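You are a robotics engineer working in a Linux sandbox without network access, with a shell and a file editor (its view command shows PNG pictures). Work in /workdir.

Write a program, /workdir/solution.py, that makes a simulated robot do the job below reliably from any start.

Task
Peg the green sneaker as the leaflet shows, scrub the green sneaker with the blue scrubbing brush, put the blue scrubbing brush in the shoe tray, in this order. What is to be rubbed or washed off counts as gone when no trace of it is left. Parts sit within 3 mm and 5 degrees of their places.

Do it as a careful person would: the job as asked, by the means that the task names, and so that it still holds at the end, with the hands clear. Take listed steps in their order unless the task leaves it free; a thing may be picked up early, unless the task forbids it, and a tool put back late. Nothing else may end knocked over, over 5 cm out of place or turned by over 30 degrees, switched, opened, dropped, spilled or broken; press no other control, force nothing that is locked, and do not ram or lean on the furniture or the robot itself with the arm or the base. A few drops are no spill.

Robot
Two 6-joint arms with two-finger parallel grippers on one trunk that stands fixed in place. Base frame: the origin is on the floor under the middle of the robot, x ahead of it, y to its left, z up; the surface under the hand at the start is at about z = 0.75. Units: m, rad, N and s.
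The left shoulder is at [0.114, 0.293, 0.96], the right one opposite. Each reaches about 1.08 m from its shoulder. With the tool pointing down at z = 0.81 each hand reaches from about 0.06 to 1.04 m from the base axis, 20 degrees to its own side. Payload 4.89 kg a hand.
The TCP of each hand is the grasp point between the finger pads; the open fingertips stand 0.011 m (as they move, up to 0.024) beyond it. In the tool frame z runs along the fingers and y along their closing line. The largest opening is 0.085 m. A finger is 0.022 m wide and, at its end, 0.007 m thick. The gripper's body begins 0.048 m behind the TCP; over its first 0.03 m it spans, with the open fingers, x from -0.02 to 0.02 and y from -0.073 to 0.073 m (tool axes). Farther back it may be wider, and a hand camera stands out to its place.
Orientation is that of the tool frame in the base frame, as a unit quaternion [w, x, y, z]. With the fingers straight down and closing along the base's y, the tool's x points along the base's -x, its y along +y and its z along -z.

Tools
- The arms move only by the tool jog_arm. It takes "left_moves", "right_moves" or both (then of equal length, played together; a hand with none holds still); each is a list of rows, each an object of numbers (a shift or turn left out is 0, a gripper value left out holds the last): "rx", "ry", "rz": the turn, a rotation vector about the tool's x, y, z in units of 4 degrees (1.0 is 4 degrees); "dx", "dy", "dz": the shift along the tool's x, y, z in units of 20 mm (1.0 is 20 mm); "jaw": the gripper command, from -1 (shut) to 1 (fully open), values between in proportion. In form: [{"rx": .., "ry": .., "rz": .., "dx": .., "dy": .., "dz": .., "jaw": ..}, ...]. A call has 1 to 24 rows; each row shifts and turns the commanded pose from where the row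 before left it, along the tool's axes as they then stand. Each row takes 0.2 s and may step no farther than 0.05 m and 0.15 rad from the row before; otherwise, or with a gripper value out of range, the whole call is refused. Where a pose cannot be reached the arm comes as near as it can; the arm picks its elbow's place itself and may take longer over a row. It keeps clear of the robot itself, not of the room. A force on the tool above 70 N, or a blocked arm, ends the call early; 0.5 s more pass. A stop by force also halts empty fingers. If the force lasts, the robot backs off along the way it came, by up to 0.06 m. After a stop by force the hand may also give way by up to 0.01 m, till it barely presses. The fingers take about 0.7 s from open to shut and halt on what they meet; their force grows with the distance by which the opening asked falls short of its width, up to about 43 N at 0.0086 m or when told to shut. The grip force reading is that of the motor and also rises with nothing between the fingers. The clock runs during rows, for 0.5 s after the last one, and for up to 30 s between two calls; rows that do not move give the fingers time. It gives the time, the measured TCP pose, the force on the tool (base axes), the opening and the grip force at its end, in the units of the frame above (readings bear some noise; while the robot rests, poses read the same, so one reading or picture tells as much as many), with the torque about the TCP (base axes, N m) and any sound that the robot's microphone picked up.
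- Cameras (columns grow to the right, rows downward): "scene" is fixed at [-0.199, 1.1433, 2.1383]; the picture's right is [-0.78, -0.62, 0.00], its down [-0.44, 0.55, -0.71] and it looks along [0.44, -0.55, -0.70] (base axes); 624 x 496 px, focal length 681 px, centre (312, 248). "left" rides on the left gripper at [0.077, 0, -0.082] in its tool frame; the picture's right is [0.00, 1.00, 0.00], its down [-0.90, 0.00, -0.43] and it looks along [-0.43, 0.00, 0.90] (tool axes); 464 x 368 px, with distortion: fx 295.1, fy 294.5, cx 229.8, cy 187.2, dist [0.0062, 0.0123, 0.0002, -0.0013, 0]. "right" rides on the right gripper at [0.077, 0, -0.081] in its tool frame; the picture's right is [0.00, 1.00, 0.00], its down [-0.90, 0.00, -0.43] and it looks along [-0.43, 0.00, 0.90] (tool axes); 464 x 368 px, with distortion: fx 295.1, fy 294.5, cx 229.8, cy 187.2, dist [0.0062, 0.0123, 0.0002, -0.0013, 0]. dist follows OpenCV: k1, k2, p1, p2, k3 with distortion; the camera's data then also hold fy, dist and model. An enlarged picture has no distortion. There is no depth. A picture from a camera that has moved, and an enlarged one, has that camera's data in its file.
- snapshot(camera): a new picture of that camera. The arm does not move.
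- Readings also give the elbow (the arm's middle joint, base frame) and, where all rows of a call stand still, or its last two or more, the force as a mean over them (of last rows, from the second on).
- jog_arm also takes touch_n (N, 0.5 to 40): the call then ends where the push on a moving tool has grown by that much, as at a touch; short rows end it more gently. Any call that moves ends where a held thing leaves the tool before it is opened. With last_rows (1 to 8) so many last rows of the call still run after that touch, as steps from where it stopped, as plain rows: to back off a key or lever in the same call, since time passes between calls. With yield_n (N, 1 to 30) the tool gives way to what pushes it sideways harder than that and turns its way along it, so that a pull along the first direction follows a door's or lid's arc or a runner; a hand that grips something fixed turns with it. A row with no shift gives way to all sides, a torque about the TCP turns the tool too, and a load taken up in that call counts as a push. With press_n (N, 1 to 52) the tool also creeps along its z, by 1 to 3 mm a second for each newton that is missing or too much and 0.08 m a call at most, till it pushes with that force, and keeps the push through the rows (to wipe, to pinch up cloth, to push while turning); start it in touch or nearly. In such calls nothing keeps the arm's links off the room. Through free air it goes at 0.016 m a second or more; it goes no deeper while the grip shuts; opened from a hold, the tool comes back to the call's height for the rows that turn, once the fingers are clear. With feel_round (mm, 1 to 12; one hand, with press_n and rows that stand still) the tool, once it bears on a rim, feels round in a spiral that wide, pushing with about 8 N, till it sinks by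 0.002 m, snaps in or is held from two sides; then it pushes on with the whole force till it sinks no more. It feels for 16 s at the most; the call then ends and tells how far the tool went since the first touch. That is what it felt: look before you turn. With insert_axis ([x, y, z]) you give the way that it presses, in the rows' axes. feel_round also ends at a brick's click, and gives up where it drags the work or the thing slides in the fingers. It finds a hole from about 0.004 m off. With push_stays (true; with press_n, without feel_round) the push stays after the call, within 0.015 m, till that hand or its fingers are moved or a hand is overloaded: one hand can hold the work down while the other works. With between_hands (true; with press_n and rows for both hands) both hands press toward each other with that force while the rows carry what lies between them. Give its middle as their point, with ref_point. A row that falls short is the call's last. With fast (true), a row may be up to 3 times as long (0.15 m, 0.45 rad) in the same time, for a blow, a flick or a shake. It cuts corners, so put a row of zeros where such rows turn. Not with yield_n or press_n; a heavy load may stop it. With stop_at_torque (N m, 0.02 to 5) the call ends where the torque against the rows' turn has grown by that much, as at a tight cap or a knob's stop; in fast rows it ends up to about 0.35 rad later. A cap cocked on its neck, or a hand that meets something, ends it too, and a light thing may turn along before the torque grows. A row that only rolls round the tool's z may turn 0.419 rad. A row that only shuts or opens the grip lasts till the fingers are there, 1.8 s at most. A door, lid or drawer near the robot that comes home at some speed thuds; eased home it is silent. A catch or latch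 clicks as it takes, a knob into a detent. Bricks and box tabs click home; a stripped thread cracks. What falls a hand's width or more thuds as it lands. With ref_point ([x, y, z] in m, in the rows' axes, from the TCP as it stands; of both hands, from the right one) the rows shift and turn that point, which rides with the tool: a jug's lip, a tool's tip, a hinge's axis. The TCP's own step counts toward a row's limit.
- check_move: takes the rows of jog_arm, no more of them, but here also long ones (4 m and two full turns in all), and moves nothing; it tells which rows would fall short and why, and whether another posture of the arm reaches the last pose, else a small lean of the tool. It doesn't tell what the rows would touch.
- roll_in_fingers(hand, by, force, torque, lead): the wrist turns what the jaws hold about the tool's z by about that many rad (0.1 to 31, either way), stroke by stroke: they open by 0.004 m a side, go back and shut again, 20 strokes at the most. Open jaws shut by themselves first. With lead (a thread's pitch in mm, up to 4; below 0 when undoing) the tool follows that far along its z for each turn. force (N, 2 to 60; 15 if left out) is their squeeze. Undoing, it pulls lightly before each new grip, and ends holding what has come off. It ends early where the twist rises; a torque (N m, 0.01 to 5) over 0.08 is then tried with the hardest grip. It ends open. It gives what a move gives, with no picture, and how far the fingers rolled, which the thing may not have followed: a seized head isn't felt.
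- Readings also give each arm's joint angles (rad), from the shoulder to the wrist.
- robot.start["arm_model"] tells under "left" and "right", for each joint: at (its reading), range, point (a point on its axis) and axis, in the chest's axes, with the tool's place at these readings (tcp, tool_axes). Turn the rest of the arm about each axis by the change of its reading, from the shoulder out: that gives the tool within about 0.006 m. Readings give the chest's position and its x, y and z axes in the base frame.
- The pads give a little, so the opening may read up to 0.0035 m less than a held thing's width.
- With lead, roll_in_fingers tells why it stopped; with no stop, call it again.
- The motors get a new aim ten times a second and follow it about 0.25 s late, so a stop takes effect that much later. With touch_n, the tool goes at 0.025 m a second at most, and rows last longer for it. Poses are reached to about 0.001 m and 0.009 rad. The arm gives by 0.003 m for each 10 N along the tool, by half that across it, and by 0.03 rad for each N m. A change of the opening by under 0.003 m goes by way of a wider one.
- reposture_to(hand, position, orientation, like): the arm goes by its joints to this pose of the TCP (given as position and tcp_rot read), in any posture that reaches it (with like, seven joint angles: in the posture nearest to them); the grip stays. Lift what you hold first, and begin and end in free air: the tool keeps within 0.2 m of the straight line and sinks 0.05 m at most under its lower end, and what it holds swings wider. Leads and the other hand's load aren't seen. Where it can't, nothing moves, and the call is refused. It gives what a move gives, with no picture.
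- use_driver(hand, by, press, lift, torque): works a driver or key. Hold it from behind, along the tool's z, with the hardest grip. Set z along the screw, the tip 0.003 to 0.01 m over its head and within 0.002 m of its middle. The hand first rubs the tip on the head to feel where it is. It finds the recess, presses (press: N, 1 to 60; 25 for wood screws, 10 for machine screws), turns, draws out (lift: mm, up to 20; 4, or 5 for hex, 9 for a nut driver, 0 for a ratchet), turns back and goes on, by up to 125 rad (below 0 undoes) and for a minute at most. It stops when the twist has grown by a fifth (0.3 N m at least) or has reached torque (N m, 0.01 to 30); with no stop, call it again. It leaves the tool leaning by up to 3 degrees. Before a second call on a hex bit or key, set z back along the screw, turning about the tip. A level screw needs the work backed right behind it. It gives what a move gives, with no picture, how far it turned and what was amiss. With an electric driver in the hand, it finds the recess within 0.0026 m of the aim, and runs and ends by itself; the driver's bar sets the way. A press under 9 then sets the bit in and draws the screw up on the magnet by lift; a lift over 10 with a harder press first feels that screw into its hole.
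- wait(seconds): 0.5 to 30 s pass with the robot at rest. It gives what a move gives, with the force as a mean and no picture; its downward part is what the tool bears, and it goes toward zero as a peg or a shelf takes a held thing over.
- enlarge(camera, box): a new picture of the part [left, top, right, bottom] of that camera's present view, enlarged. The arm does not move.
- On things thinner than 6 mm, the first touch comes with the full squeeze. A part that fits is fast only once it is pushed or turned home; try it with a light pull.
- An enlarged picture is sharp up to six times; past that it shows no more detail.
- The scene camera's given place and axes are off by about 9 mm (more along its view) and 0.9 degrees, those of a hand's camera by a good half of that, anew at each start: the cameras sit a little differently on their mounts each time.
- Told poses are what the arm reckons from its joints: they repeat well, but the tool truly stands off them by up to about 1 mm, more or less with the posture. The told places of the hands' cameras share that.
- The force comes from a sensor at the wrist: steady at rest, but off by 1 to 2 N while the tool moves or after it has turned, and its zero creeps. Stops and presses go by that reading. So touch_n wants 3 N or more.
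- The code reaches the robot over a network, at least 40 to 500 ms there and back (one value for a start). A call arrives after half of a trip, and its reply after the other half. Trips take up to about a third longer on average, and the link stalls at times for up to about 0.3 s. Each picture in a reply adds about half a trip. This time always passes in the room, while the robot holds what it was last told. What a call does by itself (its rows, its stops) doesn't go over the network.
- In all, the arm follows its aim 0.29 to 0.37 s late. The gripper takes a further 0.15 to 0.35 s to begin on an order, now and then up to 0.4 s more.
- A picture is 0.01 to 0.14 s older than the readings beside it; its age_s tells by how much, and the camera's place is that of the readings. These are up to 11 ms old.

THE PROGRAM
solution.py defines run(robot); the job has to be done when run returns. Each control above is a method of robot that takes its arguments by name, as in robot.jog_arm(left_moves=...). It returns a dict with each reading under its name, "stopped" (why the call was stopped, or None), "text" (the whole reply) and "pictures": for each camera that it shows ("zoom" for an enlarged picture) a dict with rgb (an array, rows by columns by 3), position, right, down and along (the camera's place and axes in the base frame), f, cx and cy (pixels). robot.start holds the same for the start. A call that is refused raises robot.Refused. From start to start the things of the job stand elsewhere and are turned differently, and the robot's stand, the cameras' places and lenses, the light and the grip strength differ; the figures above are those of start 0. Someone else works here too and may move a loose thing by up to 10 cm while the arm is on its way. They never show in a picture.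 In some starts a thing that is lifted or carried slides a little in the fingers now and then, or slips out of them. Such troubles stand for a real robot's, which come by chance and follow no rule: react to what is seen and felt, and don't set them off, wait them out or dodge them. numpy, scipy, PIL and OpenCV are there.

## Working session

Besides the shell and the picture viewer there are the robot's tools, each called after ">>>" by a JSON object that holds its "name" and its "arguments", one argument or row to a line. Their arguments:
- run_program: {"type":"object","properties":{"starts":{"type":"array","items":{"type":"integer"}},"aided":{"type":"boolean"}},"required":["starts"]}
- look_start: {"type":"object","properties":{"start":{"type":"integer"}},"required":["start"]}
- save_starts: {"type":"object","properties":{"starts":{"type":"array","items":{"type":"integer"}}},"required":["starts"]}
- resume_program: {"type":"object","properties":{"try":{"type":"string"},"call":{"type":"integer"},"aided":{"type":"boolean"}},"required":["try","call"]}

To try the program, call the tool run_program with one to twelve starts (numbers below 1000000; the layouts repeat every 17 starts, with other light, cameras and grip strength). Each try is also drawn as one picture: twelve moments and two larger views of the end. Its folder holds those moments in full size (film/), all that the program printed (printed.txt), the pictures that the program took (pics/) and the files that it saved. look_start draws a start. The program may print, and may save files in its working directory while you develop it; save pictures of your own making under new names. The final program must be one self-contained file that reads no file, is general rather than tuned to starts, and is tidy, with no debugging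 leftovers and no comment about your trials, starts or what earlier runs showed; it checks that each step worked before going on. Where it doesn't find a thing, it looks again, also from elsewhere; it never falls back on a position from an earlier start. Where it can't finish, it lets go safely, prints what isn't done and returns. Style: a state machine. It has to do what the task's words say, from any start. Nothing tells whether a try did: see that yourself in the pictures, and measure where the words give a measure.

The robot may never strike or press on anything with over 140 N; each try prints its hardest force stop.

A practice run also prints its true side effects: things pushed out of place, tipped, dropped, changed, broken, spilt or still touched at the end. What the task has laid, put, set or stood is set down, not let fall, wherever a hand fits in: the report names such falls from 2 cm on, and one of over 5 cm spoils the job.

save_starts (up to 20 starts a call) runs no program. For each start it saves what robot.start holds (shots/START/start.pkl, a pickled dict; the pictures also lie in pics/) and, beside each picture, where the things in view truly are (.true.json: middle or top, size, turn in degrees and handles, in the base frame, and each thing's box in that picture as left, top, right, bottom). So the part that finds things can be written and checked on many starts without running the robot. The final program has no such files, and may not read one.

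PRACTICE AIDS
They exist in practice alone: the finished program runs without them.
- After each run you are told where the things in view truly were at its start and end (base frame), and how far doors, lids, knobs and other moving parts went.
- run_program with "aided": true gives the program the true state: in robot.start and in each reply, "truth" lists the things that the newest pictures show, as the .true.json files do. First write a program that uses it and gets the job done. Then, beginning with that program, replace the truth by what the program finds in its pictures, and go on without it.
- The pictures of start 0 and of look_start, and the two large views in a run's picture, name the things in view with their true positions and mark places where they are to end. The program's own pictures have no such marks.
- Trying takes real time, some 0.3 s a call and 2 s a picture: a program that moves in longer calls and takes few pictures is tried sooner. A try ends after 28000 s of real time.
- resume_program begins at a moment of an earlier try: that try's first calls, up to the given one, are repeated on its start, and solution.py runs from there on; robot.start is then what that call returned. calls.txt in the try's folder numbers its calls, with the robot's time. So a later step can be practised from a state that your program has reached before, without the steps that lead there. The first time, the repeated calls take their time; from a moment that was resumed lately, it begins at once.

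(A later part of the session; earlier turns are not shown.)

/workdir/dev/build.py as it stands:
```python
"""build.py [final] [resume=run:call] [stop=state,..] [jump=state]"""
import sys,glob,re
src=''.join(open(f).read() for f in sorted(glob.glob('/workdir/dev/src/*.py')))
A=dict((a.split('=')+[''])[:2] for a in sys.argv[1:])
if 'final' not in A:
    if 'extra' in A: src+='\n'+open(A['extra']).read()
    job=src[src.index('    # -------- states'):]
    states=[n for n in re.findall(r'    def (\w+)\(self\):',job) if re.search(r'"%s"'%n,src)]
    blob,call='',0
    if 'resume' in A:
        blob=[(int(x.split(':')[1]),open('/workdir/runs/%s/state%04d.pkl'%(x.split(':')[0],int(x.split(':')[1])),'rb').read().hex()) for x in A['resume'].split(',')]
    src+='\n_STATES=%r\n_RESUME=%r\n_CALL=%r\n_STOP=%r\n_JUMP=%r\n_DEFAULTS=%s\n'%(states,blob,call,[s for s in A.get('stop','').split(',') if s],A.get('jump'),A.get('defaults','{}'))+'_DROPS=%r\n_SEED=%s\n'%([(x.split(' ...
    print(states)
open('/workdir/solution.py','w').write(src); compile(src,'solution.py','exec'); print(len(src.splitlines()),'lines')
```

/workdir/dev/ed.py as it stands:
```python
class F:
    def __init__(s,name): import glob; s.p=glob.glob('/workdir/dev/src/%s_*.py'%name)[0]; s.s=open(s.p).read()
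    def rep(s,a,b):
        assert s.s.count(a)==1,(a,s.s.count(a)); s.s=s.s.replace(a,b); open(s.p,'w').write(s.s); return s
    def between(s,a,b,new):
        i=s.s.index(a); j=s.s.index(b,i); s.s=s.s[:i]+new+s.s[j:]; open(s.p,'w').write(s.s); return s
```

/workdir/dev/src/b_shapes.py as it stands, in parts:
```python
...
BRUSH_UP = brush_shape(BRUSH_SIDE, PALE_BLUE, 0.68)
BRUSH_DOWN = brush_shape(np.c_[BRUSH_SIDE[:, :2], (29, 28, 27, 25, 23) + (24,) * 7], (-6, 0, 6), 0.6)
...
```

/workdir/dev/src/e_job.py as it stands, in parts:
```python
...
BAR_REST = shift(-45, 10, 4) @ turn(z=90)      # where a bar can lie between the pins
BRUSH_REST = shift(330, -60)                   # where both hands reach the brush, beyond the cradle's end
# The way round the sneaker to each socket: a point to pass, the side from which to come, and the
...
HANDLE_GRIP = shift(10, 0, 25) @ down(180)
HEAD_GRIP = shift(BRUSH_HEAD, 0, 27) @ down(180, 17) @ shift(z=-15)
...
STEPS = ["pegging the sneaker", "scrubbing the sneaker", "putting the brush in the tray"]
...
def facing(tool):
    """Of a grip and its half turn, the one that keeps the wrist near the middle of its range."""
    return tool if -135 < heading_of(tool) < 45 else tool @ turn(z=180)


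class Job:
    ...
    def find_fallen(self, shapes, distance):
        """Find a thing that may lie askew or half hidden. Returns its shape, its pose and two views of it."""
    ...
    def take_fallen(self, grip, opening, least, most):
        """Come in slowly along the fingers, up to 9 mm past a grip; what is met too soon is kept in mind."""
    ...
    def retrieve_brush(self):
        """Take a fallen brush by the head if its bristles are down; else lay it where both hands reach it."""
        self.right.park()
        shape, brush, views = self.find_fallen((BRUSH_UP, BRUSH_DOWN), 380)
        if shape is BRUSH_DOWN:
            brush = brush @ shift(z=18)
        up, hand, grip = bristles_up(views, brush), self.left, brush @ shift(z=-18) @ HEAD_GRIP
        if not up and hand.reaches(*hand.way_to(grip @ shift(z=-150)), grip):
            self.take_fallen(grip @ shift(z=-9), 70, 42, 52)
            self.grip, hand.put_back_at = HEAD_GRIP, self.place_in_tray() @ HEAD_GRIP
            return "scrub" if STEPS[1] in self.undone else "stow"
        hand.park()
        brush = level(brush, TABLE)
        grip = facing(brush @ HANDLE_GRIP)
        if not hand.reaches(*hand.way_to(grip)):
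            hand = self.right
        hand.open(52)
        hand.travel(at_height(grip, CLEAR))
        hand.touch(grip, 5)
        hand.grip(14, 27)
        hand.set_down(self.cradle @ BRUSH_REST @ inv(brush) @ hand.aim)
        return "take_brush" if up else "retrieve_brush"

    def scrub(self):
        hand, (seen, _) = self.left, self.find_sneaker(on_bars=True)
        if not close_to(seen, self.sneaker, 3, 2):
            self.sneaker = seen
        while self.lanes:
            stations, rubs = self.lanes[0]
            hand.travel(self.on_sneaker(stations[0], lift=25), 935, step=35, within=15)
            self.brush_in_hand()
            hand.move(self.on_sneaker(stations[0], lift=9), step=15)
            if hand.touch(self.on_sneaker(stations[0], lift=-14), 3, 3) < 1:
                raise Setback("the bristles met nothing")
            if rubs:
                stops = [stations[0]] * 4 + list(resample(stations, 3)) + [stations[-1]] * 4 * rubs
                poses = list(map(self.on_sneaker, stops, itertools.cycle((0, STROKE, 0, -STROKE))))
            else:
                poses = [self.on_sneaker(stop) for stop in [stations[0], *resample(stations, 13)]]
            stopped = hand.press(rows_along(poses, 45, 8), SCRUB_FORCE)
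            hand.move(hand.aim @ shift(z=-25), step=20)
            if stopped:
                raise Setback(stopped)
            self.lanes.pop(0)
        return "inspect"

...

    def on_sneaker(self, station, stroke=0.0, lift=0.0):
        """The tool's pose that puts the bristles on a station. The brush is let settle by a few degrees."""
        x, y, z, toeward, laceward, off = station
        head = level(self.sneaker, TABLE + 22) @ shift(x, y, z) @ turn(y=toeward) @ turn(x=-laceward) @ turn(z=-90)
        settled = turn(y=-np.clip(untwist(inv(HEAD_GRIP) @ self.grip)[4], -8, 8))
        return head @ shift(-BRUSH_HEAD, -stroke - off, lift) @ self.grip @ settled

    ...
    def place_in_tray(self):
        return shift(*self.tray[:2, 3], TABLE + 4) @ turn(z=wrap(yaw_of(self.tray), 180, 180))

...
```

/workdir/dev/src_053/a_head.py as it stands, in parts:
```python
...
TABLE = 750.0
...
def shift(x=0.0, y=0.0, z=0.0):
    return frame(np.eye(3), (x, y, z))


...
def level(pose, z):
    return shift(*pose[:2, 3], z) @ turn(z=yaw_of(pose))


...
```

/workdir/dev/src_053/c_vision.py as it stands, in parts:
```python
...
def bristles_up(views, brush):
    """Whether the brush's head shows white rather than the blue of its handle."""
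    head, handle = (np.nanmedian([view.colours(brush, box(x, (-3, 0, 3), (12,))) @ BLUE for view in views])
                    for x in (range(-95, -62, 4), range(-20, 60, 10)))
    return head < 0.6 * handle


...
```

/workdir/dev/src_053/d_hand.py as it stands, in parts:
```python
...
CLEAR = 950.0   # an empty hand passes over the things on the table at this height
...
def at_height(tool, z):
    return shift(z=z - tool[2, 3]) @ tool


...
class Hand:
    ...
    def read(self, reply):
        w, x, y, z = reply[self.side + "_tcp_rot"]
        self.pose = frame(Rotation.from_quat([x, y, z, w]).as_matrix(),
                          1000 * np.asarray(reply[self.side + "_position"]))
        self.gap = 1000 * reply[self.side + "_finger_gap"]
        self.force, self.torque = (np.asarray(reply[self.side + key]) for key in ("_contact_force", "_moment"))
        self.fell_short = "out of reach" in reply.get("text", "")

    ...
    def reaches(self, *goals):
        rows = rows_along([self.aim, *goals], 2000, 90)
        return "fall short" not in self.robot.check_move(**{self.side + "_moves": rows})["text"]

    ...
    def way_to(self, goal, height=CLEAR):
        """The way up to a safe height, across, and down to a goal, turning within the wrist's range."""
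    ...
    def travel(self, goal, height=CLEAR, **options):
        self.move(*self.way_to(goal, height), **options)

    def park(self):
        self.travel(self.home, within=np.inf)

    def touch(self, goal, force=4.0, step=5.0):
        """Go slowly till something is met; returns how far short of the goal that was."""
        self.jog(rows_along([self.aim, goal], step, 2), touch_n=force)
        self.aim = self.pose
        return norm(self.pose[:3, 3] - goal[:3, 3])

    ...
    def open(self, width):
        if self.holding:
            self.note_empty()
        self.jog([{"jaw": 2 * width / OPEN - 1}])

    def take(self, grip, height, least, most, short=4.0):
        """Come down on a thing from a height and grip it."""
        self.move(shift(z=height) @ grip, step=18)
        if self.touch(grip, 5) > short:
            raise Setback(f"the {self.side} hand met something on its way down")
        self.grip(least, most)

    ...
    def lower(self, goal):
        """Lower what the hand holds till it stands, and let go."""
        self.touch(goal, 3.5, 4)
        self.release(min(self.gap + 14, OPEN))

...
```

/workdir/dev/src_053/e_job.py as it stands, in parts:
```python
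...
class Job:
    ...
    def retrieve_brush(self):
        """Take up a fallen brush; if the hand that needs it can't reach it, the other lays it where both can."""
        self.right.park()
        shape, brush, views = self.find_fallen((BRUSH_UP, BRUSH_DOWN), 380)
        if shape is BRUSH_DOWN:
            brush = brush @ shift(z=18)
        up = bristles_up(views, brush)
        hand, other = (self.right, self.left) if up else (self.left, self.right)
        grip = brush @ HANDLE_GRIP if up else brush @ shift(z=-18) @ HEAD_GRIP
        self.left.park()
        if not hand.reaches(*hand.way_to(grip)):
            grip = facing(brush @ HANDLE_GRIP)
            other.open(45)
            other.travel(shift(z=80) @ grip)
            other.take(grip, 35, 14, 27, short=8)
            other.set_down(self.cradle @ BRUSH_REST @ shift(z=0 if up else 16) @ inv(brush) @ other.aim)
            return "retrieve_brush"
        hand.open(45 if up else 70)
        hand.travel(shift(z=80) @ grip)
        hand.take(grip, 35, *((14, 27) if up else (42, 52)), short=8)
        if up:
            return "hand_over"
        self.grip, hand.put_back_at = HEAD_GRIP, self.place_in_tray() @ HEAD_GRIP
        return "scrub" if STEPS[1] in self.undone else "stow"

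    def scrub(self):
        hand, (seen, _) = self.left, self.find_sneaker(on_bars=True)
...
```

View /workdir/runs/059_start131/film.png

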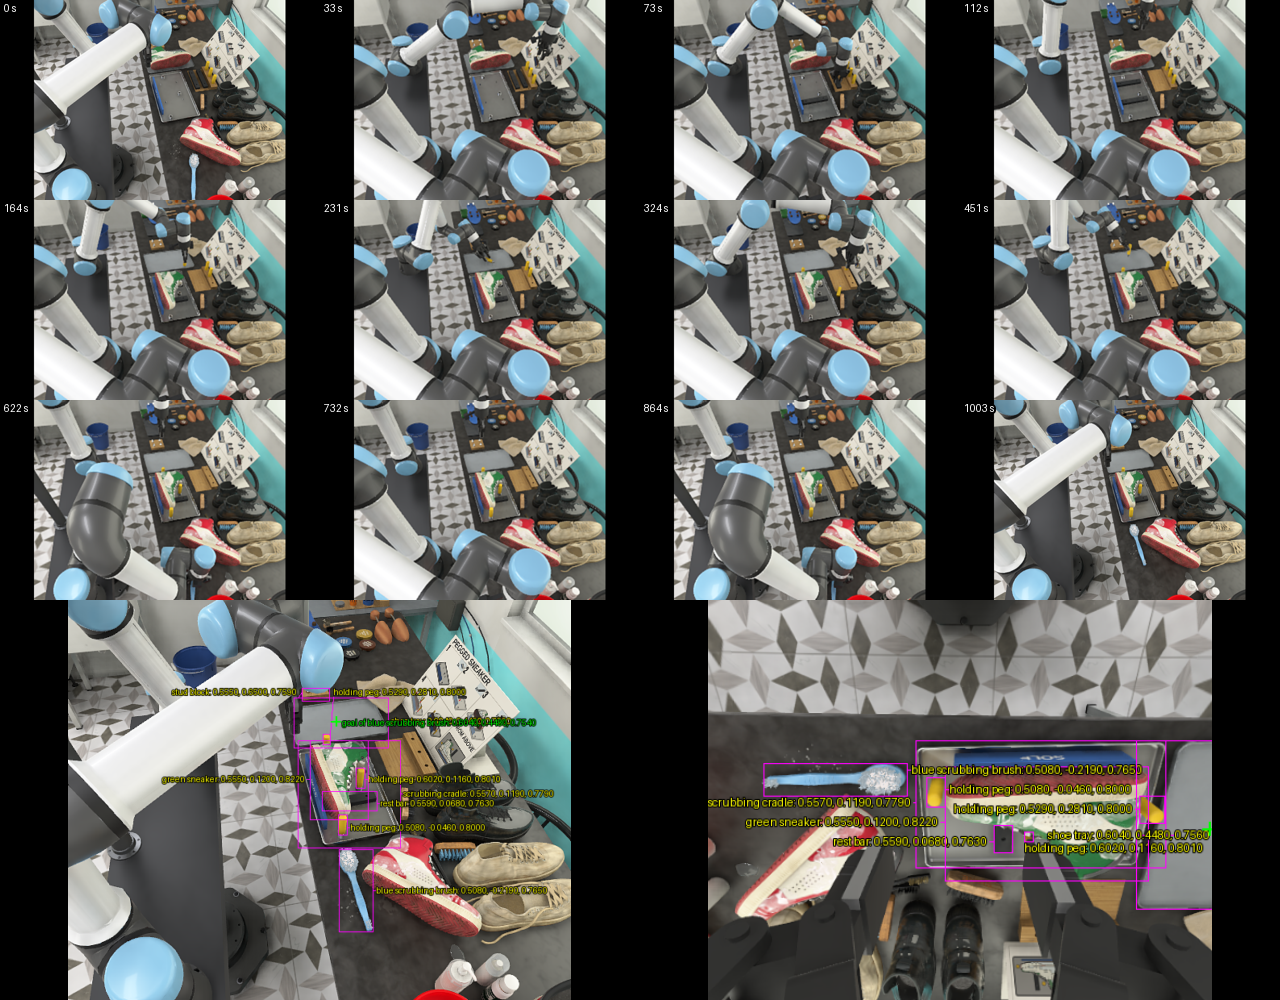

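```bash
cd /workdir/dev; python - <<E
exec(open('/workdir/dev/ed.py').read())
e=F('e')
e.between('''        """Take a fallen brush by''','''    def scrub''','''        """Take up a fallen brush; if the hand that needs it can't reach it, the other lays it where both can."""
        left, right = self.left, self.right
        right.park()
        shape, brush, views = self.find_fallen((BRUSH_UP, BRUSH_DOWN), 380)
        if shape is BRUSH_DOWN:
            brush = brush @ shift(z=18)
        up, grip = bristles_up(views, brush), brush @ shift(z=-18) @ HEAD_GRIP
        if not up and left.reaches(*left.way_to(grip @ shift(z=-150)), grip):
            self.take_fallen(grip @ shift(z=-9), 70, 42, 52)
            self.grip, left.put_back_at = HEAD_GRIP, self.place_in_tray() @ HEAD_GRIP
            return "scrub" if STEPS[1] in self.undone else "stow"
        left.park()
        brush = level(brush, TABLE)
        grip = brush @ HANDLE_GRIP
        if up and right.reaches(*right.way_to(grip)):
            right.take(grip, CLEAR - grip[2, 3], 14, 27, short=35, opening=52)
            return "hand_over"
        hand, grip = left if up else right, facing(grip)
        hand.take(grip, CLEAR - grip[2, 3], 14, 27, short=35, opening=52)
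        rest = self.cradle @ BRUSH_REST @ inv(brush) @ grip
        hand.travel(at_height(rest, CLEAR), step=25)
        hand.lower(shift(z=-10) @ rest)
        return "retrieve_brush"

''')
e.rep('''            right.take(grip, CLEAR - grip[2, 3], 14, 27, short=35, opening=52)
''','''            self.take_by_handle(right, grip)
''')
e.rep('''        hand.take(grip, CLEAR - grip[2, 3], 14, 27, short=35, opening=52)
''','''        self.take_by_handle(hand, grip)
''')
e.rep('''    def on_sneaker(self''','''    def take_by_handle(self, hand, grip):
        """Come down slowly from a safe height, as far as the fingers get, and grip the brush's handle."""
        hand.open(52)
        hand.travel(at_height(grip, CLEAR))
        hand.touch(grip, 5)
        hand.grip(14, 27)

    def on_sneaker(self''')
e.rep("BRUSH_REST = shift(330, -60) ","BRUSH_REST = shift(330, -95) ")
E
python build.py resume=054_start131:349 stop=scrub
```

```text
['survey', 'check_bars', 'take_bar', 'set_bar', 'retrieve_bar', 'check_sneaker', 'retrieve_sneaker', 'take_sneaker', 'lay_sneaker', 'check_pegs', 'take_peg', 'set_peg', 'retrieve_peg', 'stand_peg', 'take_brush', 'hand_over', 'retrieve_brush', 'scrub', 'inspect', 'stow', 'check_tray']
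1489 lines
```

>>> {"name": "resume_program", "arguments": {
  "try": "054_start131",
  "call": 349
}}

```text
start 131: the program ran to its end; ended at 657 s after 35 calls; force stops 0; side effects: none; picture: runs/060_start131/film.png
truly, at the start (base frame, m): scrubbing cradle middle [0.557, 0.119, 0.779], turned -88.0 degrees; rest bar middle [0.731, 0.22, 0.763], turned 0.0 degrees; rest bar middle [0.785, 0.22, 0.763], turned 0.0 degrees; holding peg middle [0.837, 0.285, 0.802], turned -90.0 degrees; holding peg middle [0.837, 0.22, 0.802], turned -90.0 degrees; holding peg middle [0.837, 0.155, 0.802], turned -90.0 degrees; green sneaker middle [0.604, 0.448, 0.804], turned 2.0 degrees; blue scrubbing brush middle [0.537, -0.401, 0.765], turned -108.0 degrees; new stud middle [0.528, 0.623, 0.776], turned -90.0 degrees; new stud middle [0.582, 0.623, 0.776], turned -90.0 degrees; new stud middle [0.528, 0.677, 0.776], turned -90.0 degrees; shoe tray middle [0.604, 0.447, 0.756], turned -88.0 degrees
truly, at the end (base frame, m): scrubbing cradle middle [0.557, 0.119, 0.779], turned -88.0 degrees; rest bar middle [0.559, 0.068, 0.763], turned 92.0 degrees; holding peg middle [0.602, 0.116, 0.801], turned 44.0 degrees; holding peg middle [0.508, -0.046, 0.8], turned 58.0 degrees; holding peg middle [0.529, 0.281, 0.8], turned 148.0 degrees; green sneaker middle [0.555, 0.12, 0.822], turned -88.0 degrees; blue scrubbing brush middle [0.6, 0.446, 0.767], turned -178.0 degrees; shoe tray top [0.604, 0.448, 0.754], turned -88.0 degrees; shoe tray middle [0.604, 0.448, 0.756], turned -88.0 degrees
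truly, parts that move: soap pump slides from 0 (shut) to 10 (open) mm: -0 at the start, -0 to -0 on the way, -0 at the end; white cleaner spray button slides from 0 (shut) to 4 (open) mm: -0 at the start, -0 to -0 on the way, -0 at the end
Not done: scrubbing the sneaker; putting the brush in the tray
```

```bash
cd /workdir/dev; python build.py final; cp ../solution.py good_061.py; rm -rf src_061; cp -r src src_061; python build.py
```

```text
1371 lines
['survey', 'check_bars', 'take_bar', 'set_bar', 'retrieve_bar', 'check_sneaker', 'retrieve_sneaker', 'take_sneaker', 'lay_sneaker', 'check_pegs', 'take_peg', 'set_peg', 'retrieve_peg', 'stand_peg', 'take_brush', 'hand_over', 'retrieve_brush', 'scrub', 'inspect', 'stow', 'check_tray']
1489 lines
```

>>> {"name": "run_program", "arguments": {
  "starts": [135,136,137,138,139,140,141,142,143,144,145,146]
}}

```text
start 135: the program ran to its end; ended at 536 s after 306 calls; force stops 0; side effects: none; picture: runs/061_start135/film.png
truly, at the start (base frame, m): scrubbing cradle middle [0.614, 0.117, 0.779], turned -90.0 degrees; rest bar middle [0.765, 0.22, 0.763], turned -1.0 degrees; rest bar middle [0.819, 0.219, 0.763], turned -1.0 degrees; holding peg middle [0.871, 0.284, 0.802], turned -91.0 degrees; holding peg middle [0.871, 0.219, 0.802], turned -91.0 degrees; holding peg middle [0.87, 0.154, 0.802], turned -91.0 degrees; green sneaker middle [0.653, 0.453, 0.804], turned -2.0 degrees; blue scrubbing brush middle [0.571, -0.398, 0.765], turned -109.0 degrees; new stud middle [0.578, 0.623, 0.776], turned -90.0 degrees; new stud middle [0.632, 0.623, 0.776], turned -90.0 degrees; new stud middle [0.578, 0.677, 0.776], turned -90.0 degrees; shoe tray middle [0.653, 0.452, 0.756],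 turned -92.0 degrees; worn stud middle [0.593, 0.813, 0.91], turned -90.0 degrees; stud block middle [0.605, 0.65, 0.759], turned -90.0 degrees; new stud middle [0.632, 0.677, 0.776], turned -90.0 degrees; worn stud middle [0.643, 0.813, 0.91], turned -90.0 degrees
truly, at the end (base frame, m): scrubbing cradle middle [0.614, 0.117, 0.779], turned -90.0 degrees; rest bar middle [0.614, 0.067, 0.763], turned 90.0 degrees; rest bar middle [0.615, 0.217, 0.763], turned 90.0 degrees; holding peg middle [0.659, 0.113, 0.801], turned 47.0 degrees; holding peg middle [0.559, -0.046, 0.8], turned 9.0 degrees; holding peg middle [0.592, 0.28, 0.8], turned -170.0 degrees; green sneaker middle [0.611, 0.119, 0.822], turned -90.0 degrees; blue scrubbing brush middle [0.631, 0.453, 0.767], turned 179.0 degrees; shoe tray top [0.652, 0.454, 0.754], turned -92.0 degrees; new stud middle [0.578, 0.623, 0.776], turned -90.0 degrees; new stud middle [0.632, 0.623, 0.776], turned -90.0 degrees; new stud middle [0.578, 0.677, 0.776], turned -90.0 degrees; shoe tray middle [0.652, 0.454, 0.756], turned -92.0 degrees; worn stud middle [0.593, 0.813, 0.91], turned -90.0 degrees; stud block middle [0.605, 0.65, 0.759], turned -90.0 degrees; new stud middle [0.632, 0.677, 0.776], turned -90.0 degrees
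truly, parts that move: soap pump slides from 0 (shut) to 10 (open) mm: -0 at the start, -0 to -0 on the way, -0 at the end; white cleaner spray button slides from 0 (shut) to 4 (open) mm: -0 at the start, -0 to -0 on the way, -0 at the end
The job is done.

start 136: the program ran to its end; ended at 500 s after 289 calls; force stops 0; side effects: none; picture: runs/061_start136/film.png
truly, at the start (base frame, m): scrubbing cradle middle [0.615, 0.115, 0.779], turned -90.0 degrees; rest bar middle [0.789, 0.208, 0.763], turned 5.0 degrees; rest bar middle [0.843, 0.213, 0.763], turned 5.0 degrees; holding peg middle [0.888, 0.283, 0.802], turned -85.0 degrees; holding peg middle [0.894, 0.218, 0.802], turned -85.0 degrees; holding peg middle [0.9, 0.153, 0.802], turned -85.0 degrees; green sneaker middle [0.66, 0.446, 0.804], turned 0.0 degrees; blue scrubbing brush middle [0.575, -0.393, 0.765], turned -106.0 degrees; new stud middle [0.578, 0.623, 0.776], turned -90.0 degrees; worn stud middle [0.593, 0.813, 0.91], turned -90.0 degrees; new stud middle [0.632, 0.623, 0.776], turned -90.0 degrees; worn stud middle [0.643, 0.813, 0.91], turned -90.0 degrees; shoe tray middle [0.66, 0.445, 0.756], turned -90.0 degrees; new stud middle [0.578, 0.677, 0.776], turned -90.0 degrees; stud block middle [0.605, 0.65, 0.759], turned -90.0 degrees; new stud middle [0.632, 0.677, 0.776], turned -90.0 degrees
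truly, at the end (base frame, m): scrubbing cradle middle [0.615, 0.115, 0.779], turned -90.0 degrees; rest bar middle [0.615, 0.064, 0.763], turned 90.0 degrees; rest bar middle [0.616, 0.214, 0.763], turned 90.0 degrees; holding peg middle [0.66, 0.111, 0.801], turned 46.0 degrees; holding peg middle [0.56, -0.049, 0.8], turned 11.0 degrees; holding peg middle [0.592, 0.277, 0.8], turned -165.0 degrees; green sneaker middle [0.612, 0.115, 0.822], turned -91.0 degrees; blue scrubbing brush middle [0.659, 0.443, 0.767], turned -179.0 degrees; shoe tray top [0.659, 0.446, 0.754], turned -90.0 degrees; worn stud middle [0.593, 0.813, 0.91], turned -90.0 degrees; worn stud middle [0.643, 0.813, 0.91], turned -90.0 degrees; shoe tray middle [0.659, 0.446, 0.756], turned -90.0 degrees
truly, parts that move: soap pump slides from 0 (shut) to 10 (open) mm: -0 at the start, -0 to -0 on the way, -0 at the end; white cleaner spray button slides from 0 (shut) to 4 (open) mm: -0 at the start, -0 to -0 on the way, -0 at the end
The job is done.

start 137: the program ran to its end; ended at 594 s after 324 calls; force stops 0; side effects: none; picture: runs/061_start137/film.png
truly, at the start (base frame, m): scrubbing cradle middle [0.597, 0.117, 0.779], turned -90.0 degrees; rest bar middle [0.781, 0.22, 0.763], turned 0.0 degrees; rest bar middle [0.835, 0.22, 0.763], turned 0.0 degrees; holding peg middle [0.887, 0.285, 0.802], turned -90.0 degrees; holding peg middle [0.887, 0.22, 0.802], turned -90.0 degrees; holding peg middle [0.887, 0.155, 0.802], turned -90.0 degrees; green sneaker middle [0.652, 0.47, 0.804], turned 0.0 degrees; blue scrubbing brush middle [0.565, -0.399, 0.765], turned -123.0 degrees; worn stud middle [0.593, 0.813, 0.91], turned -90.0 degrees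; new stud middle [0.578, 0.623, 0.776], turned -90.0 degrees; worn stud middle [0.643, 0.813, 0.91], turned -90.0 degrees; new stud middle [0.578, 0.677, 0.776], turned -90.0 degrees; new stud middle [0.632, 0.623, 0.776], turned -90.0 degrees; stud block middle [0.605, 0.65, 0.759], turned -90.0 degrees; worn stud middle [0.592, 0.869, 0.91], turned -90.0 degrees; new stud middle [0.632, 0.677, 0.776], turned -90.0 degrees
truly, at the end (base frame, m): scrubbing cradle middle [0.595, 0.118, 0.779], turned -90.0 degrees; rest bar middle [0.595, 0.067, 0.763], turned 90.0 degrees; rest bar middle [0.595, 0.218, 0.763], turned 90.0 degrees; holding peg middle [0.641, 0.113, 0.801], turned 41.0 degrees; holding peg middle [0.541, -0.046, 0.8], turned 6.0 degrees; holding peg middle [0.572, 0.28, 0.8], turned -169.0 degrees; green sneaker middle [0.593, 0.117, 0.822], turned -90.0 degrees; blue scrubbing brush middle [0.643, 0.47, 0.767], turned 180.0 degrees; shoe tray top [0.651, 0.471, 0.754], turned -90.0 degrees; worn stud middle [0.593, 0.813, 0.91], turned -90.0 degrees; new stud middle [0.578, 0.623, 0.776], turned -90.0 degrees; worn stud middle [0.643, 0.813, 0.91], turned -90.0 degrees; new stud middle [0.578, 0.677, 0.776], turned -90.0 degrees; new stud middle [0.632, 0.623, 0.776], turned -90.0 degrees; stud block middle [0.605, 0.65, 0.759], turned -90.0 degrees; worn stud middle [0.592, 0.869, 0.91], turned -90.0 degrees
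truly, parts that move: soap pump slides from 0 (shut) to 10 (open) mm: -0 at the start, -0 to -0 on the way, -0 at the end; white cleaner spray button slides from 0 (shut) to 4 (open) mm: -0 at the start, -0 to -0 on the way, -0 at the end
Setback in take_brush: the thing is no longer where it was seen
Setback in take_brush: the thing is no longer where it was seen
Setback in take_brush: the thing is no longer where it was seen
The job is done.

start 138: the program ran to its end; ended at 569 s after 293 calls; force stops 0; side effects: none; picture: runs/061_start138/film.png
truly, at the start (base frame, m): scrubbing cradle middle [0.656, -0.026, 0.779], turned -92.0 degrees; rest bar middle [0.831, 0.07, 0.763], turned 0.0 degrees; rest bar middle [0.885, 0.07, 0.763], turned 0.0 degrees; holding peg middle [0.937, 0.135, 0.802], turned -90.0 degrees; holding peg middle [0.937, 0.07, 0.802], turned -90.0 degrees; holding peg middle [0.937, 0.005, 0.802], turned -90.0 degrees; green sneaker middle [0.71, 0.296, 0.804], turned 0.0 degrees; blue scrubbing brush middle [0.609, -0.554, 0.765], turned -101.0 degrees; new stud middle [0.628, 0.473, 0.776], turned -90.0 degrees; shoe tray middle [0.71, 0.295, 0.756], turned -90.0 degrees; new stud middle [0.682, 0.473, 0.776], turned -90.0 degrees; new stud middle [0.628, 0.527, 0.776], turned -90.0 degrees; stud block middle [0.655, 0.5, 0.759], turned -90.0 degrees; new stud middle [0.682, 0.527, 0.776], turned -90.0 degrees
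truly, at the end (base frame, m): scrubbing cradle middle [0.656, -0.026, 0.779], turned -92.0 degrees; rest bar middle [0.653, -0.076, 0.763], turned 88.0 degrees; holding peg middle [0.701, -0.031, 0.801], turned 49.0 degrees; holding peg middle [0.596, -0.188, 0.8], turned 13.0 degrees; holding peg middle [0.638, 0.138, 0.8], turned -163.0 degrees; green sneaker middle [0.653, -0.024, 0.822], turned -92.0 degrees; blue scrubbing brush middle [0.707, 0.295, 0.767], turned 180.0 degrees; shoe tray top [0.709, 0.297, 0.754], turned -90.0 degrees; new stud middle [0.628, 0.473, 0.776], turned -90.0 degrees; shoe tray middle [0.709, 0.297, 0.756], turned -90.0 degrees; new stud middle [0.628, 0.527, 0.776], turned -90.0 degrees; stud block middle [0.655, 0.5, 0.759], turned -90.0 degrees
truly, parts that move: soap pump slides from 0 (shut) to 10 (open) mm: -0 at the start, -0 to -0 on the way, -0 at the end; white cleaner spray button slides from 0 (shut) to 4 (open) mm: -0 at the start, -0 to -0 on the way, -0 at the end
The job is done.

start 139: the program ran to its end; ended at 477 s after 289 calls; force stops 0; side effects: none; picture: runs/061_start139/film.png
truly, at the start (base frame, m): scrubbing cradle middle [0.66, 0.119, 0.779], turned -90.0 degrees; rest bar middle [0.831, 0.22, 0.763], turned 0.0 degrees; rest bar middle [0.885, 0.22, 0.763], turned 0.0 degrees; holding peg middle [0.937, 0.285, 0.802], turned -90.0 degrees; holding peg middle [0.937, 0.22, 0.802], turned -90.0 degrees; holding peg middle [0.937, 0.155, 0.802], turned -90.0 degrees; green sneaker middle [0.708, 0.464, 0.804], turned 2.0 degrees; blue scrubbing brush middle [0.565, -0.318, 0.765], turned 89.0 degrees; worn stud middle [0.643, 0.813, 0.91], turned -90.0 degrees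; new stud middle [0.628, 0.623, 0.776], turned -90.0 degrees; new stud middle [0.628, 0.677, 0.776], turned -90.0 degrees; worn stud middle [0.693, 0.813, 0.91], turned -90.0 degrees; new stud middle [0.682, 0.623, 0.776], turned -90.0 degrees; stud block middle [0.655, 0.65, 0.759], turned -90.0 degrees; new stud middle [0.682, 0.677, 0.776], turned -90.0 degrees; shoe tray middle [0.709, 0.463, 0.756], turned -88.0 degrees
truly, at the end (base frame, m): scrubbing cradle middle [0.66, 0.119, 0.779], turned -90.0 degrees; rest bar middle [0.66, 0.068, 0.763], turned 89.0 degrees; rest bar middle [0.662, 0.219, 0.763], turned 90.0 degrees; holding peg middle [0.706, 0.114, 0.801], turned 50.0 degrees; holding peg middle [0.604, -0.044, 0.8], turned 9.0 degrees; holding peg middle [0.64, 0.282, 0.8], turned -170.0 degrees; green sneaker middle [0.656, 0.119, 0.822], turned -91.0 degrees; blue scrubbing brush middle [0.704, 0.464, 0.767], turned -178.0 degrees; shoe tray top [0.707, 0.466, 0.754], turned -88.0 degrees; new stud middle [0.628, 0.623, 0.776], turned -90.0 degrees; new stud middle [0.628, 0.677, 0.776], turned -90.0 degrees; new stud middle [0.682, 0.623, 0.776], turned -90.0 degrees; stud block middle [0.655, 0.65, 0.759], turned -90.0 degrees; new stud middle [0.682, 0.677, 0.776], turned -90.0 degrees; shoe tray middle [0.707, 0.466, 0.756], turned -88.0 degrees
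truly, parts that move: soap pump slides from 0 (shut) to 10 (open) mm: -0 at the start, -0 to -0 on the way, -0 at the end; white cleaner spray button slides from 0 (shut) to 4 (open) mm: -0 at the start, -0 to -0 on the way, -0 at the end
The job is done.

start 140: the program ran to its end; ended at 540 s after 315 calls; force stops 0; side effects: none; picture: runs/061_start140/film.png
truly, at the start (base frame, m): scrubbing cradle middle [0.565, 0.015, 0.779], turned -90.0 degrees; rest bar middle [0.729, 0.118, 0.763], turned 0.0 degrees; rest bar middle [0.783, 0.118, 0.763], turned 0.0 degrees; holding peg middle [0.835, 0.183, 0.802], turned -90.0 degrees; holding peg middle [0.835, 0.118, 0.802], turned -90.0 degrees; holding peg middle [0.836, 0.053, 0.802], turned -90.0 degrees; green sneaker middle [0.593, 0.353, 0.804], turned 2.0 degrees; blue scrubbing brush middle [0.523, -0.496, 0.765], turned -111.0 degrees; worn stud middle [0.593, 0.713, 0.91], turned -90.0 degrees; worn stud middle [0.543, 0.713, 0.91], turned -90.0 degrees; worn stud middle [0.598, 0.769, 0.91], turned -90.0 degrees; new stud middle [0.582, 0.577, 0.776], turned -90.0 degrees; new stud middle [0.582, 0.523, 0.776], turned -90.0 degrees; new stud middle [0.528, 0.577, 0.776], turned -90.0 degrees; rugby boot middle [0.569, 0.792, 0.859], turned -90.0 degrees; new stud middle [0.528, 0.523, 0.776], turned -90.0 degrees
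truly, at the end (base frame, m): scrubbing cradle middle [0.565, 0.015, 0.779], turned -90.0 degrees; rest bar middle [0.565, -0.036, 0.763], turned 90.0 degrees; rest bar middle [0.566, 0.115, 0.763], turned 90.0 degrees; holding peg middle [0.61, 0.011, 0.801], turned 49.0 degrees; holding peg middle [0.51, -0.149, 0.8], turned 13.0 degrees; holding peg middle [0.542, 0.178, 0.8], turned -160.0 degrees; green sneaker middle [0.56, 0.014, 0.822], turned -91.0 degrees; blue scrubbing brush middle [0.592, 0.352, 0.767], turned -178.0 degrees; shoe tray top [0.592, 0.354, 0.754], turned -88.0 degrees; shoe tray middle [0.592, 0.354, 0.756], turned -88.0 degrees; beige rag middle [0.828, 0.497, 0.768], its own corners [[0.853, 0.523, 0.753], [0.898, 0.482, 0.765], [0.841, 0.433, 0.767], [0.73, 0.526, 0.753]], 45% lying open
truly, parts that move: soap pump slides from 0 (shut) to 10 (open) mm: -0 at the start, -0 to -0 on the way, -0 at the end; white cleaner spray button slides from 0 (shut) to 4 (open) mm: -0 at the start, -0 to -0 on the way, -0 at the end
The job is done.

start 141: the program ran to its end; ended at 538 s after 292 calls; force stops 0; side effects: none; picture: runs/061_start141/film.png
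truly, at the start (base frame, m): scrubbing cradle middle [0.565, 0.015, 0.779], turned -90.0 degrees; rest bar middle [0.736, 0.116, 0.763], turned 4.0 degrees; rest bar middle [0.79, 0.12, 0.763], turned 4.0 degrees; holding peg middle [0.837, 0.188, 0.802], turned -86.0 degrees; holding peg middle [0.842, 0.123, 0.802], turned -86.0 degrees; holding peg middle [0.846, 0.058, 0.802], turned -86.0 degrees; green sneaker middle [0.61, 0.346, 0.804], turned 0.0 degrees; blue scrubbing brush middle [0.515, -0.5, 0.765], turned -109.0 degrees; shoe tray middle [0.61, 0.345, 0.756], turned -90.0 degrees; new stud middle [0.582, 0.523, 0.776], turned -90.0 degrees; new stud middle [0.528, 0.523, 0.776], turned -90.0 degrees; new stud middle [0.582, 0.577, 0.776], turned -90.0 degrees; stud block middle [0.555, 0.55, 0.759], turned -90.0 degrees; new stud middle [0.528, 0.577, 0.776], turned -90.0 degrees; beige rag middle [0.844, 0.491, 0.764], its own corners [[0.85, 0.516, 0.753], [0.975, 0.506, 0.771], [0.8, 0.353, 0.771], [0.743, 0.575, 0.753]], 58% lying open
truly, at the end (base frame, m): scrubbing cradle middle [0.565, 0.015, 0.779], turned -90.0 degrees; rest bar middle [0.565, -0.036, 0.763], turned 90.0 degrees; rest bar middle [0.565, 0.114, 0.763], turned 90.0 degrees; holding peg middle [0.61, 0.011, 0.801], turned 51.0 degrees; holding peg middle [0.51, -0.149, 0.8], turned 16.0 degrees; holding peg middle [0.543, 0.178, 0.8], turned -159.0 degrees; green sneaker middle [0.562, 0.016, 0.822], turned -91.0 degrees; blue scrubbing brush middle [0.605, 0.346, 0.767], turned 179.0 degrees; shoe tray top [0.609, 0.347, 0.754], turned -90.0 degrees; shoe tray middle [0.609, 0.347, 0.756], turned -90.0 degrees; new stud middle [0.582, 0.523, 0.776], turned -90.0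 degrees; new stud middle [0.528, 0.523, 0.776], turned -90.0 degrees; new stud middle [0.582, 0.577, 0.776], turned -90.0 degrees; stud block middle [0.555, 0.55, 0.759], turned -90.0 degrees; new stud middle [0.528, 0.577, 0.776], turned -90.0 degrees; beige rag middle [0.844, 0.491, 0.764], its own corners [[0.85, 0.516, 0.753], [0.975, 0.506, 0.771], [0.799, 0.353, 0.771], [0.743, 0.575, 0.753]], 58% lying open
truly, parts that move: soap pump slides from 0 (shut) to 10 (open) mm: -0 at the start, -0 to -0 on the way, -0 at the end; white cleaner spray button slides from 0 (shut) to 4 (open) mm: -0 at the start, -0 to -0 on the way, -0 at the end
The job is done.

start 142: the program ran to its end; ended at 723 s after 372 calls; force stops 0; side effects: none; picture: runs/061_start142/film.png
truly, at the start (base frame, m): scrubbing cradle middle [0.615, -0.035, 0.779], turned -90.0 degrees; rest bar middle [0.771, 0.063, 0.763], turned 4.0 degrees; rest bar middle [0.825, 0.067, 0.763], turned 4.0 degrees; holding peg middle [0.873, 0.135, 0.802], turned -86.0 degrees; holding peg middle [0.877, 0.07, 0.802], turned -86.0 degrees; holding peg middle [0.881, 0.005, 0.802], turned -86.0 degrees; green sneaker middle [0.648, 0.303, 0.804], turned -2.0 degrees; blue scrubbing brush middle [0.559, -0.533, 0.765], turned -105.0 degrees; shoe tray middle [0.648, 0.302, 0.756], turned -92.0 degrees; new stud middle [0.578, 0.473, 0.776], turned -90.0 degrees; new stud middle [0.632, 0.473, 0.776], turned -90.0 degrees; black-bristled shoe brush middle [0.781, -0.131, 0.768], turned -108.0 degrees; new stud middle [0.578, 0.527, 0.776], turned -90.0 degrees; stud block middle [0.605, 0.5, 0.759], turned -90.0 degrees; new stud middle [0.632, 0.527, 0.776],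 turned -90.0 degrees; brass wire brush middle [0.772, -0.301, 0.76], turned -83.0 degrees
truly, at the end (base frame, m): scrubbing cradle middle [0.615, -0.035, 0.779], turned -90.0 degrees; rest bar middle [0.615, -0.086, 0.763], turned 90.0 degrees; rest bar middle [0.615, 0.064, 0.763], turned 90.0 degrees; holding peg middle [0.66, -0.04, 0.801], turned 53.0 degrees; holding peg middle [0.56, -0.199, 0.8], turned 21.0 degrees; holding peg middle [0.592, 0.128, 0.8], turned 58.0 degrees; green sneaker middle [0.612, -0.035, 0.822], turned -91.0 degrees; blue scrubbing brush middle [0.643, 0.302, 0.767], turned 178.0 degrees; shoe tray top [0.647, 0.304, 0.754], turned -92.0 degrees; shoe tray middle [0.647, 0.304, 0.756], turned -92.0 degrees; new stud middle [0.578, 0.473, 0.776], turned -90.0 degrees; new stud middle [0.632, 0.473, 0.776], turned -90.0 degrees; black-bristled shoe brush middle [0.781, -0.131, 0.768], turned -108.0 degrees; new stud middle [0.578, 0.527, 0.776], turned -90.0 degrees; stud block middle [0.605, 0.5, 0.759], turned -90.0 degrees; new stud middle [0.632, 0.527, 0.776], turned -90.0 degrees
truly, parts that move: soap pump slides from 0 (shut) to 10 (open) mm: -0 at the start, -0 to -0 on the way, -0 at the end; white cleaner spray button slides from 0 (shut) to 4 (open) mm: -0 at the start, -0 to -0 on the way, -0 at the end
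Setback in set_peg: the left hand lost what it held
The job is done.

start 143: the program ran to its end; ended at 493 s after 289 calls; force stops 0; side effects: none; picture: runs/061_start143/film.png
truly, at the start (base frame, m): scrubbing cradle middle [0.615, 0.065, 0.779], turned -90.0 degrees; rest bar middle [0.785, 0.166, 0.763], turned 0.0 degrees; rest bar middle [0.839, 0.167, 0.763], turned 0.0 degrees; holding peg middle [0.891, 0.232, 0.802], turned -90.0 degrees; holding peg middle [0.891, 0.167, 0.802], turned -90.0 degrees; holding peg middle [0.892, 0.102, 0.802], turned -90.0 degrees; green sneaker middle [0.66, 0.396, 0.804], turned 0.0 degrees; blue scrubbing brush middle [0.584, -0.448, 0.765], turned -110.0 degrees; new stud middle [0.578, 0.573, 0.776], turned -90.0 degrees; new stud middle [0.578, 0.627, 0.776], turned -90.0 degrees; new stud middle [0.632, 0.573, 0.776], turned -90.0 degrees; worn stud middle [0.643, 0.763, 0.91], turned -90.0 degrees; stud block middle [0.605, 0.6, 0.759], turned -90.0 degrees; new stud middle [0.632, 0.627, 0.776], turned -90.0 degrees; shoe tray middle [0.66, 0.395, 0.756], turned -90.0 degrees
truly, at the end (base frame, m): scrubbing cradle middle [0.615, 0.065, 0.779], turned -90.0 degrees; rest bar middle [0.615, 0.014, 0.763], turned 90.0 degrees; rest bar middle [0.615, 0.164, 0.763], turned 90.0 degrees; holding peg middle [0.66, 0.061, 0.801], turned 45.0 degrees; holding peg middle [0.56, -0.099, 0.8], turned 10.0 degrees; holding peg middle [0.592, 0.228, 0.8], turned -166.0 degrees; green sneaker middle [0.613, 0.066, 0.822], turned -91.0 degrees; blue scrubbing brush middle [0.652, 0.395, 0.767], turned -179.0 degrees; shoe tray top [0.659, 0.397, 0.754], turned -90.0 degrees;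 new stud middle [0.578, 0.573, 0.776], turned -90.0 degrees; new stud middle [0.632, 0.573, 0.776], turned -90.0 degrees; worn stud middle [0.643, 0.763, 0.91], turned -90.0 degrees; stud block middle [0.605, 0.6, 0.759], turned -90.0 degrees; new stud middle [0.632, 0.627, 0.776], turned -90.0 degrees; shoe tray middle [0.659, 0.397, 0.756], turned -90.0 degrees
truly, parts that move: soap pump slides from 0 (shut) to 10 (open) mm: -0 at the start, -0 to -0 on the way, -0 at the end; white cleaner spray button slides from 0 (shut) to 4 (open) mm: -0 at the start, -0 to -0 on the way, -0 at the end
The job is done.

start 144: the program ran to its end; ended at 514 s after 288 calls; force stops 0; side effects: none; picture: runs/061_start144/film.png
truly, at the start (base frame, m): scrubbing cradle middle [0.615, 0.065, 0.779], turned -90.0 degrees; rest bar middle [0.781, 0.17, 0.763], turned 0.0 degrees; rest bar middle [0.835, 0.17, 0.763], turned 0.0 degrees; holding peg middle [0.887, 0.235, 0.802], turned -90.0 degrees; holding peg middle [0.887, 0.17, 0.802], turned -90.0 degrees; holding peg middle [0.887, 0.105, 0.802], turned -90.0 degrees; green sneaker middle [0.66, 0.396, 0.804], turned 0.0 degrees; blue scrubbing brush middle [0.589, -0.453, 0.765], turned -111.0 degrees; worn stud middle [0.643, 0.763, 0.91], turned -90.0 degrees; new stud middle [0.632, 0.573, 0.776], turned -90.0 degrees; new stud middle [0.578, 0.573, 0.776], turned -90.0 degrees; black-bristled shoe brush middle [0.781, -0.031, 0.768], turned -108.0 degrees; new stud middle [0.632, 0.627, 0.776], turned -90.0 degrees; new stud middle [0.578, 0.627, 0.776], turned -90.0 degrees; stud block middle [0.605, 0.6, 0.759], turned -90.0 degrees; shoe tray middle [0.66, 0.395, 0.756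], turned -90.0 degrees
truly, at the end (base frame, m): scrubbing cradle middle [0.615, 0.065, 0.779], turned -90.0 degrees; rest bar middle [0.614, 0.014, 0.763], turned 90.0 degrees; rest bar middle [0.615, 0.165, 0.763], turned 90.0 degrees; holding peg middle [0.66, 0.061, 0.801], turned 48.0 degrees; holding peg middle [0.56, -0.099, 0.8], turned 9.0 degrees; holding peg middle [0.593, 0.227, 0.8], turned -166.0 degrees; green sneaker middle [0.612, 0.066, 0.822], turned -91.0 degrees; blue scrubbing brush middle [0.658, 0.396, 0.767], turned -180.0 degrees; shoe tray top [0.659, 0.397, 0.754], turned -90.0 degrees; new stud middle [0.632, 0.573, 0.776], turned -90.0 degrees; new stud middle [0.578, 0.573, 0.776], turned -90.0 degrees; black-bristled shoe brush middle [0.781, -0.031, 0.768], turned -108.0 degrees; new stud middle [0.632, 0.627, 0.776], turned -90.0 degrees; new stud middle [0.578, 0.627, 0.776], turned -90.0 degrees; stud block middle [0.605, 0.6, 0.759], turned -90.0 degrees; shoe tray middle [0.659, 0.397, 0.756], turned -90.0 degrees
truly, parts that move: soap pump slides from 0 (shut) to 10 (open) mm: -0 at the start, -0 to -0 on the way, -0 at the end; white cleaner spray button slides from 0 (shut) to 4 (open) mm: -0 at the start, -0 to -0 on the way, -0 at the end
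The job is done.

start 145: the program ran to its end; ended at 498 s after 294 calls; force stops 0; side effects: none; picture: runs/061_start145/film.png
truly, at the start (base frame, m): scrubbing cradle middle [0.551, 0.167, 0.779], turned -90.0 degrees; rest bar middle [0.727, 0.246, 0.763], turned -176.0 degrees; rest bar middle [0.795, 0.27, 0.763], turned 1.0 degrees; holding peg middle [0.847, 0.336, 0.802], turned -89.0 degrees; holding peg middle [0.847, 0.271, 0.802], turned -89.0 degrees; holding peg middle [0.848, 0.206, 0.802], turned -89.0 degrees; green sneaker middle [0.593, 0.52, 0.804], turned -1.0 degrees; blue scrubbing brush middle [0.539, -0.353, 0.765], turned -111.0 degrees; black-bristled shoe brush middle [0.731, 0.069, 0.768], turned -108.0 degrees; brass wire brush middle [0.722, -0.101, 0.76], turned -83.0 degrees; new stud middle [0.528, 0.673, 0.776], turned -90.0 degrees; worn stud middle [0.543, 0.863, 0.91], turned -90.0 degrees; new stud middle [0.582, 0.673, 0.776], turned -90.0 degrees; black detail brush middle [0.745, -0.124, 0.76], turned -85.0 degrees; shoe tray middle [0.593, 0.519, 0.756], turned -91.0 degrees; right red sneaker middle [0.685, -0.197, 0.801], turned -41.0 degrees
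truly, at the end (base frame, m): scrubbing cradle middle [0.55, 0.168, 0.779], turned -90.0 degrees; rest bar middle [0.55, 0.117, 0.763], turned -90.0 degrees; rest bar middle [0.548, 0.268, 0.763], turned 91.0 degrees; holding peg middle [0.496, 0.004, 0.8], turned -3.0 degrees; holding peg middle [0.594, 0.164, 0.801], turned 43.0 degrees; holding peg middle [0.526, 0.331, 0.8], turned -172.0 degrees; green sneaker middle [0.546, 0.168, 0.822], turned -90.0 degrees; blue scrubbing brush middle [0.59, 0.518, 0.767], turned 179.0 degrees; shoe tray top [0.592, 0.521, 0.754], turned -91.0 degrees; black-bristled shoe brush middle [0.731, 0.069, 0.768], turned -108.0 degrees; brass wire brush middle [0.722, -0.101, 0.76], turned -83.0 degrees; new stud middle [0.528, 0.673, 0.776], turned -90.0 degrees; worn stud middle [0.543, 0.863, 0.91], turned -90.0 degrees; new stud middle [0.582, 0.673, 0.776], turned -90.0 degrees; black detail brush middle [0.745, -0.124, 0.76], turned -85.0 degrees; shoe tray middle [0.592, 0.521, 0.756], turned -91.0 degrees
truly, parts that move: soap pump slides from 0 (shut) to 10 (open) mm: -0 at the start, -0 to -0 on the way, -0 at the end; white cleaner spray button slides from 0 (shut) to 4 (open) mm: -0 at the start, -0 to -0 on the way, -0 at the end
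The job is done.

start 146: the program ran to its end; ended at 532 s after 318 calls; force stops 0; side effects: none; picture: runs/061_start146/film.png
truly, at the start (base frame, m): scrubbing cradle middle [0.665, 0.015, 0.779], turned -90.0 degrees; rest bar middle [0.83, 0.125, 0.763], turned 0.0 degrees; rest bar middle [0.884, 0.125, 0.763], turned 0.0 degrees; holding peg middle [0.936, 0.189, 0.802], turned -90.0 degrees; holding peg middle [0.936, 0.124, 0.802], turned -90.0 degrees; holding peg middle [0.936, 0.059, 0.802], turned -90.0 degrees; green sneaker middle [0.71, 0.346, 0.804], turned 0.0 degrees; blue scrubbing brush middle [0.615, -0.479, 0.765], turned -100.0 degrees; new stud middle [0.628, 0.523, 0.776], turned -90.0 degrees; new stud middle [0.682, 0.523, 0.776], turned -90.0 degrees; new stud middle [0.628, 0.577, 0.776], turned -90.0 degrees; shoe tray middle [0.71, 0.345, 0.756], turned -90.0 degrees; stud block middle [0.655, 0.55, 0.759], turned -90.0 degrees; worn stud middle [0.643, 0.713, 0.91], turned -90.0 degrees; new stud middle [0.682, 0.577, 0.776], turned -90.0 degrees
truly, at the end (base frame, m): scrubbing cradle middle [0.665, 0.015, 0.779], turned -90.0 degrees; rest bar middle [0.664, -0.036, 0.763], turned 90.0 degrees; rest bar middle [0.665, 0.114, 0.763], turned 90.0 degrees; holding peg middle [0.71, 0.01, 0.801], turned 47.0 degrees; holding peg middle [0.61, -0.149, 0.8], turned 12.0 degrees; holding peg middle [0.642, 0.178, 0.8], turned -165.0 degrees; green sneaker middle [0.662, 0.015, 0.822], turned -91.0 degrees; blue scrubbing brush middle [0.701, 0.345, 0.767], turned -179.0 degrees; shoe tray top [0.709, 0.347, 0.754], turned -90.0 degrees; new stud middle [0.682, 0.523, 0.776], turned -90.0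 degrees; shoe tray middle [0.709, 0.347, 0.756], turned -90.0 degrees; stud block middle [0.655, 0.55, 0.759], turned -90.0 degrees; worn stud middle [0.643, 0.713, 0.91], turned -90.0 degrees
truly, parts that move: soap pump slides from 0 (shut) to 10 (open) mm: -0 at the start, -0 to -0 on the way, -0 at the end; white cleaner spray button slides from 0 (shut) to 4 (open) mm: -0 at the start, -0 to -0 on the way, -0 at the end
The job is done.
```

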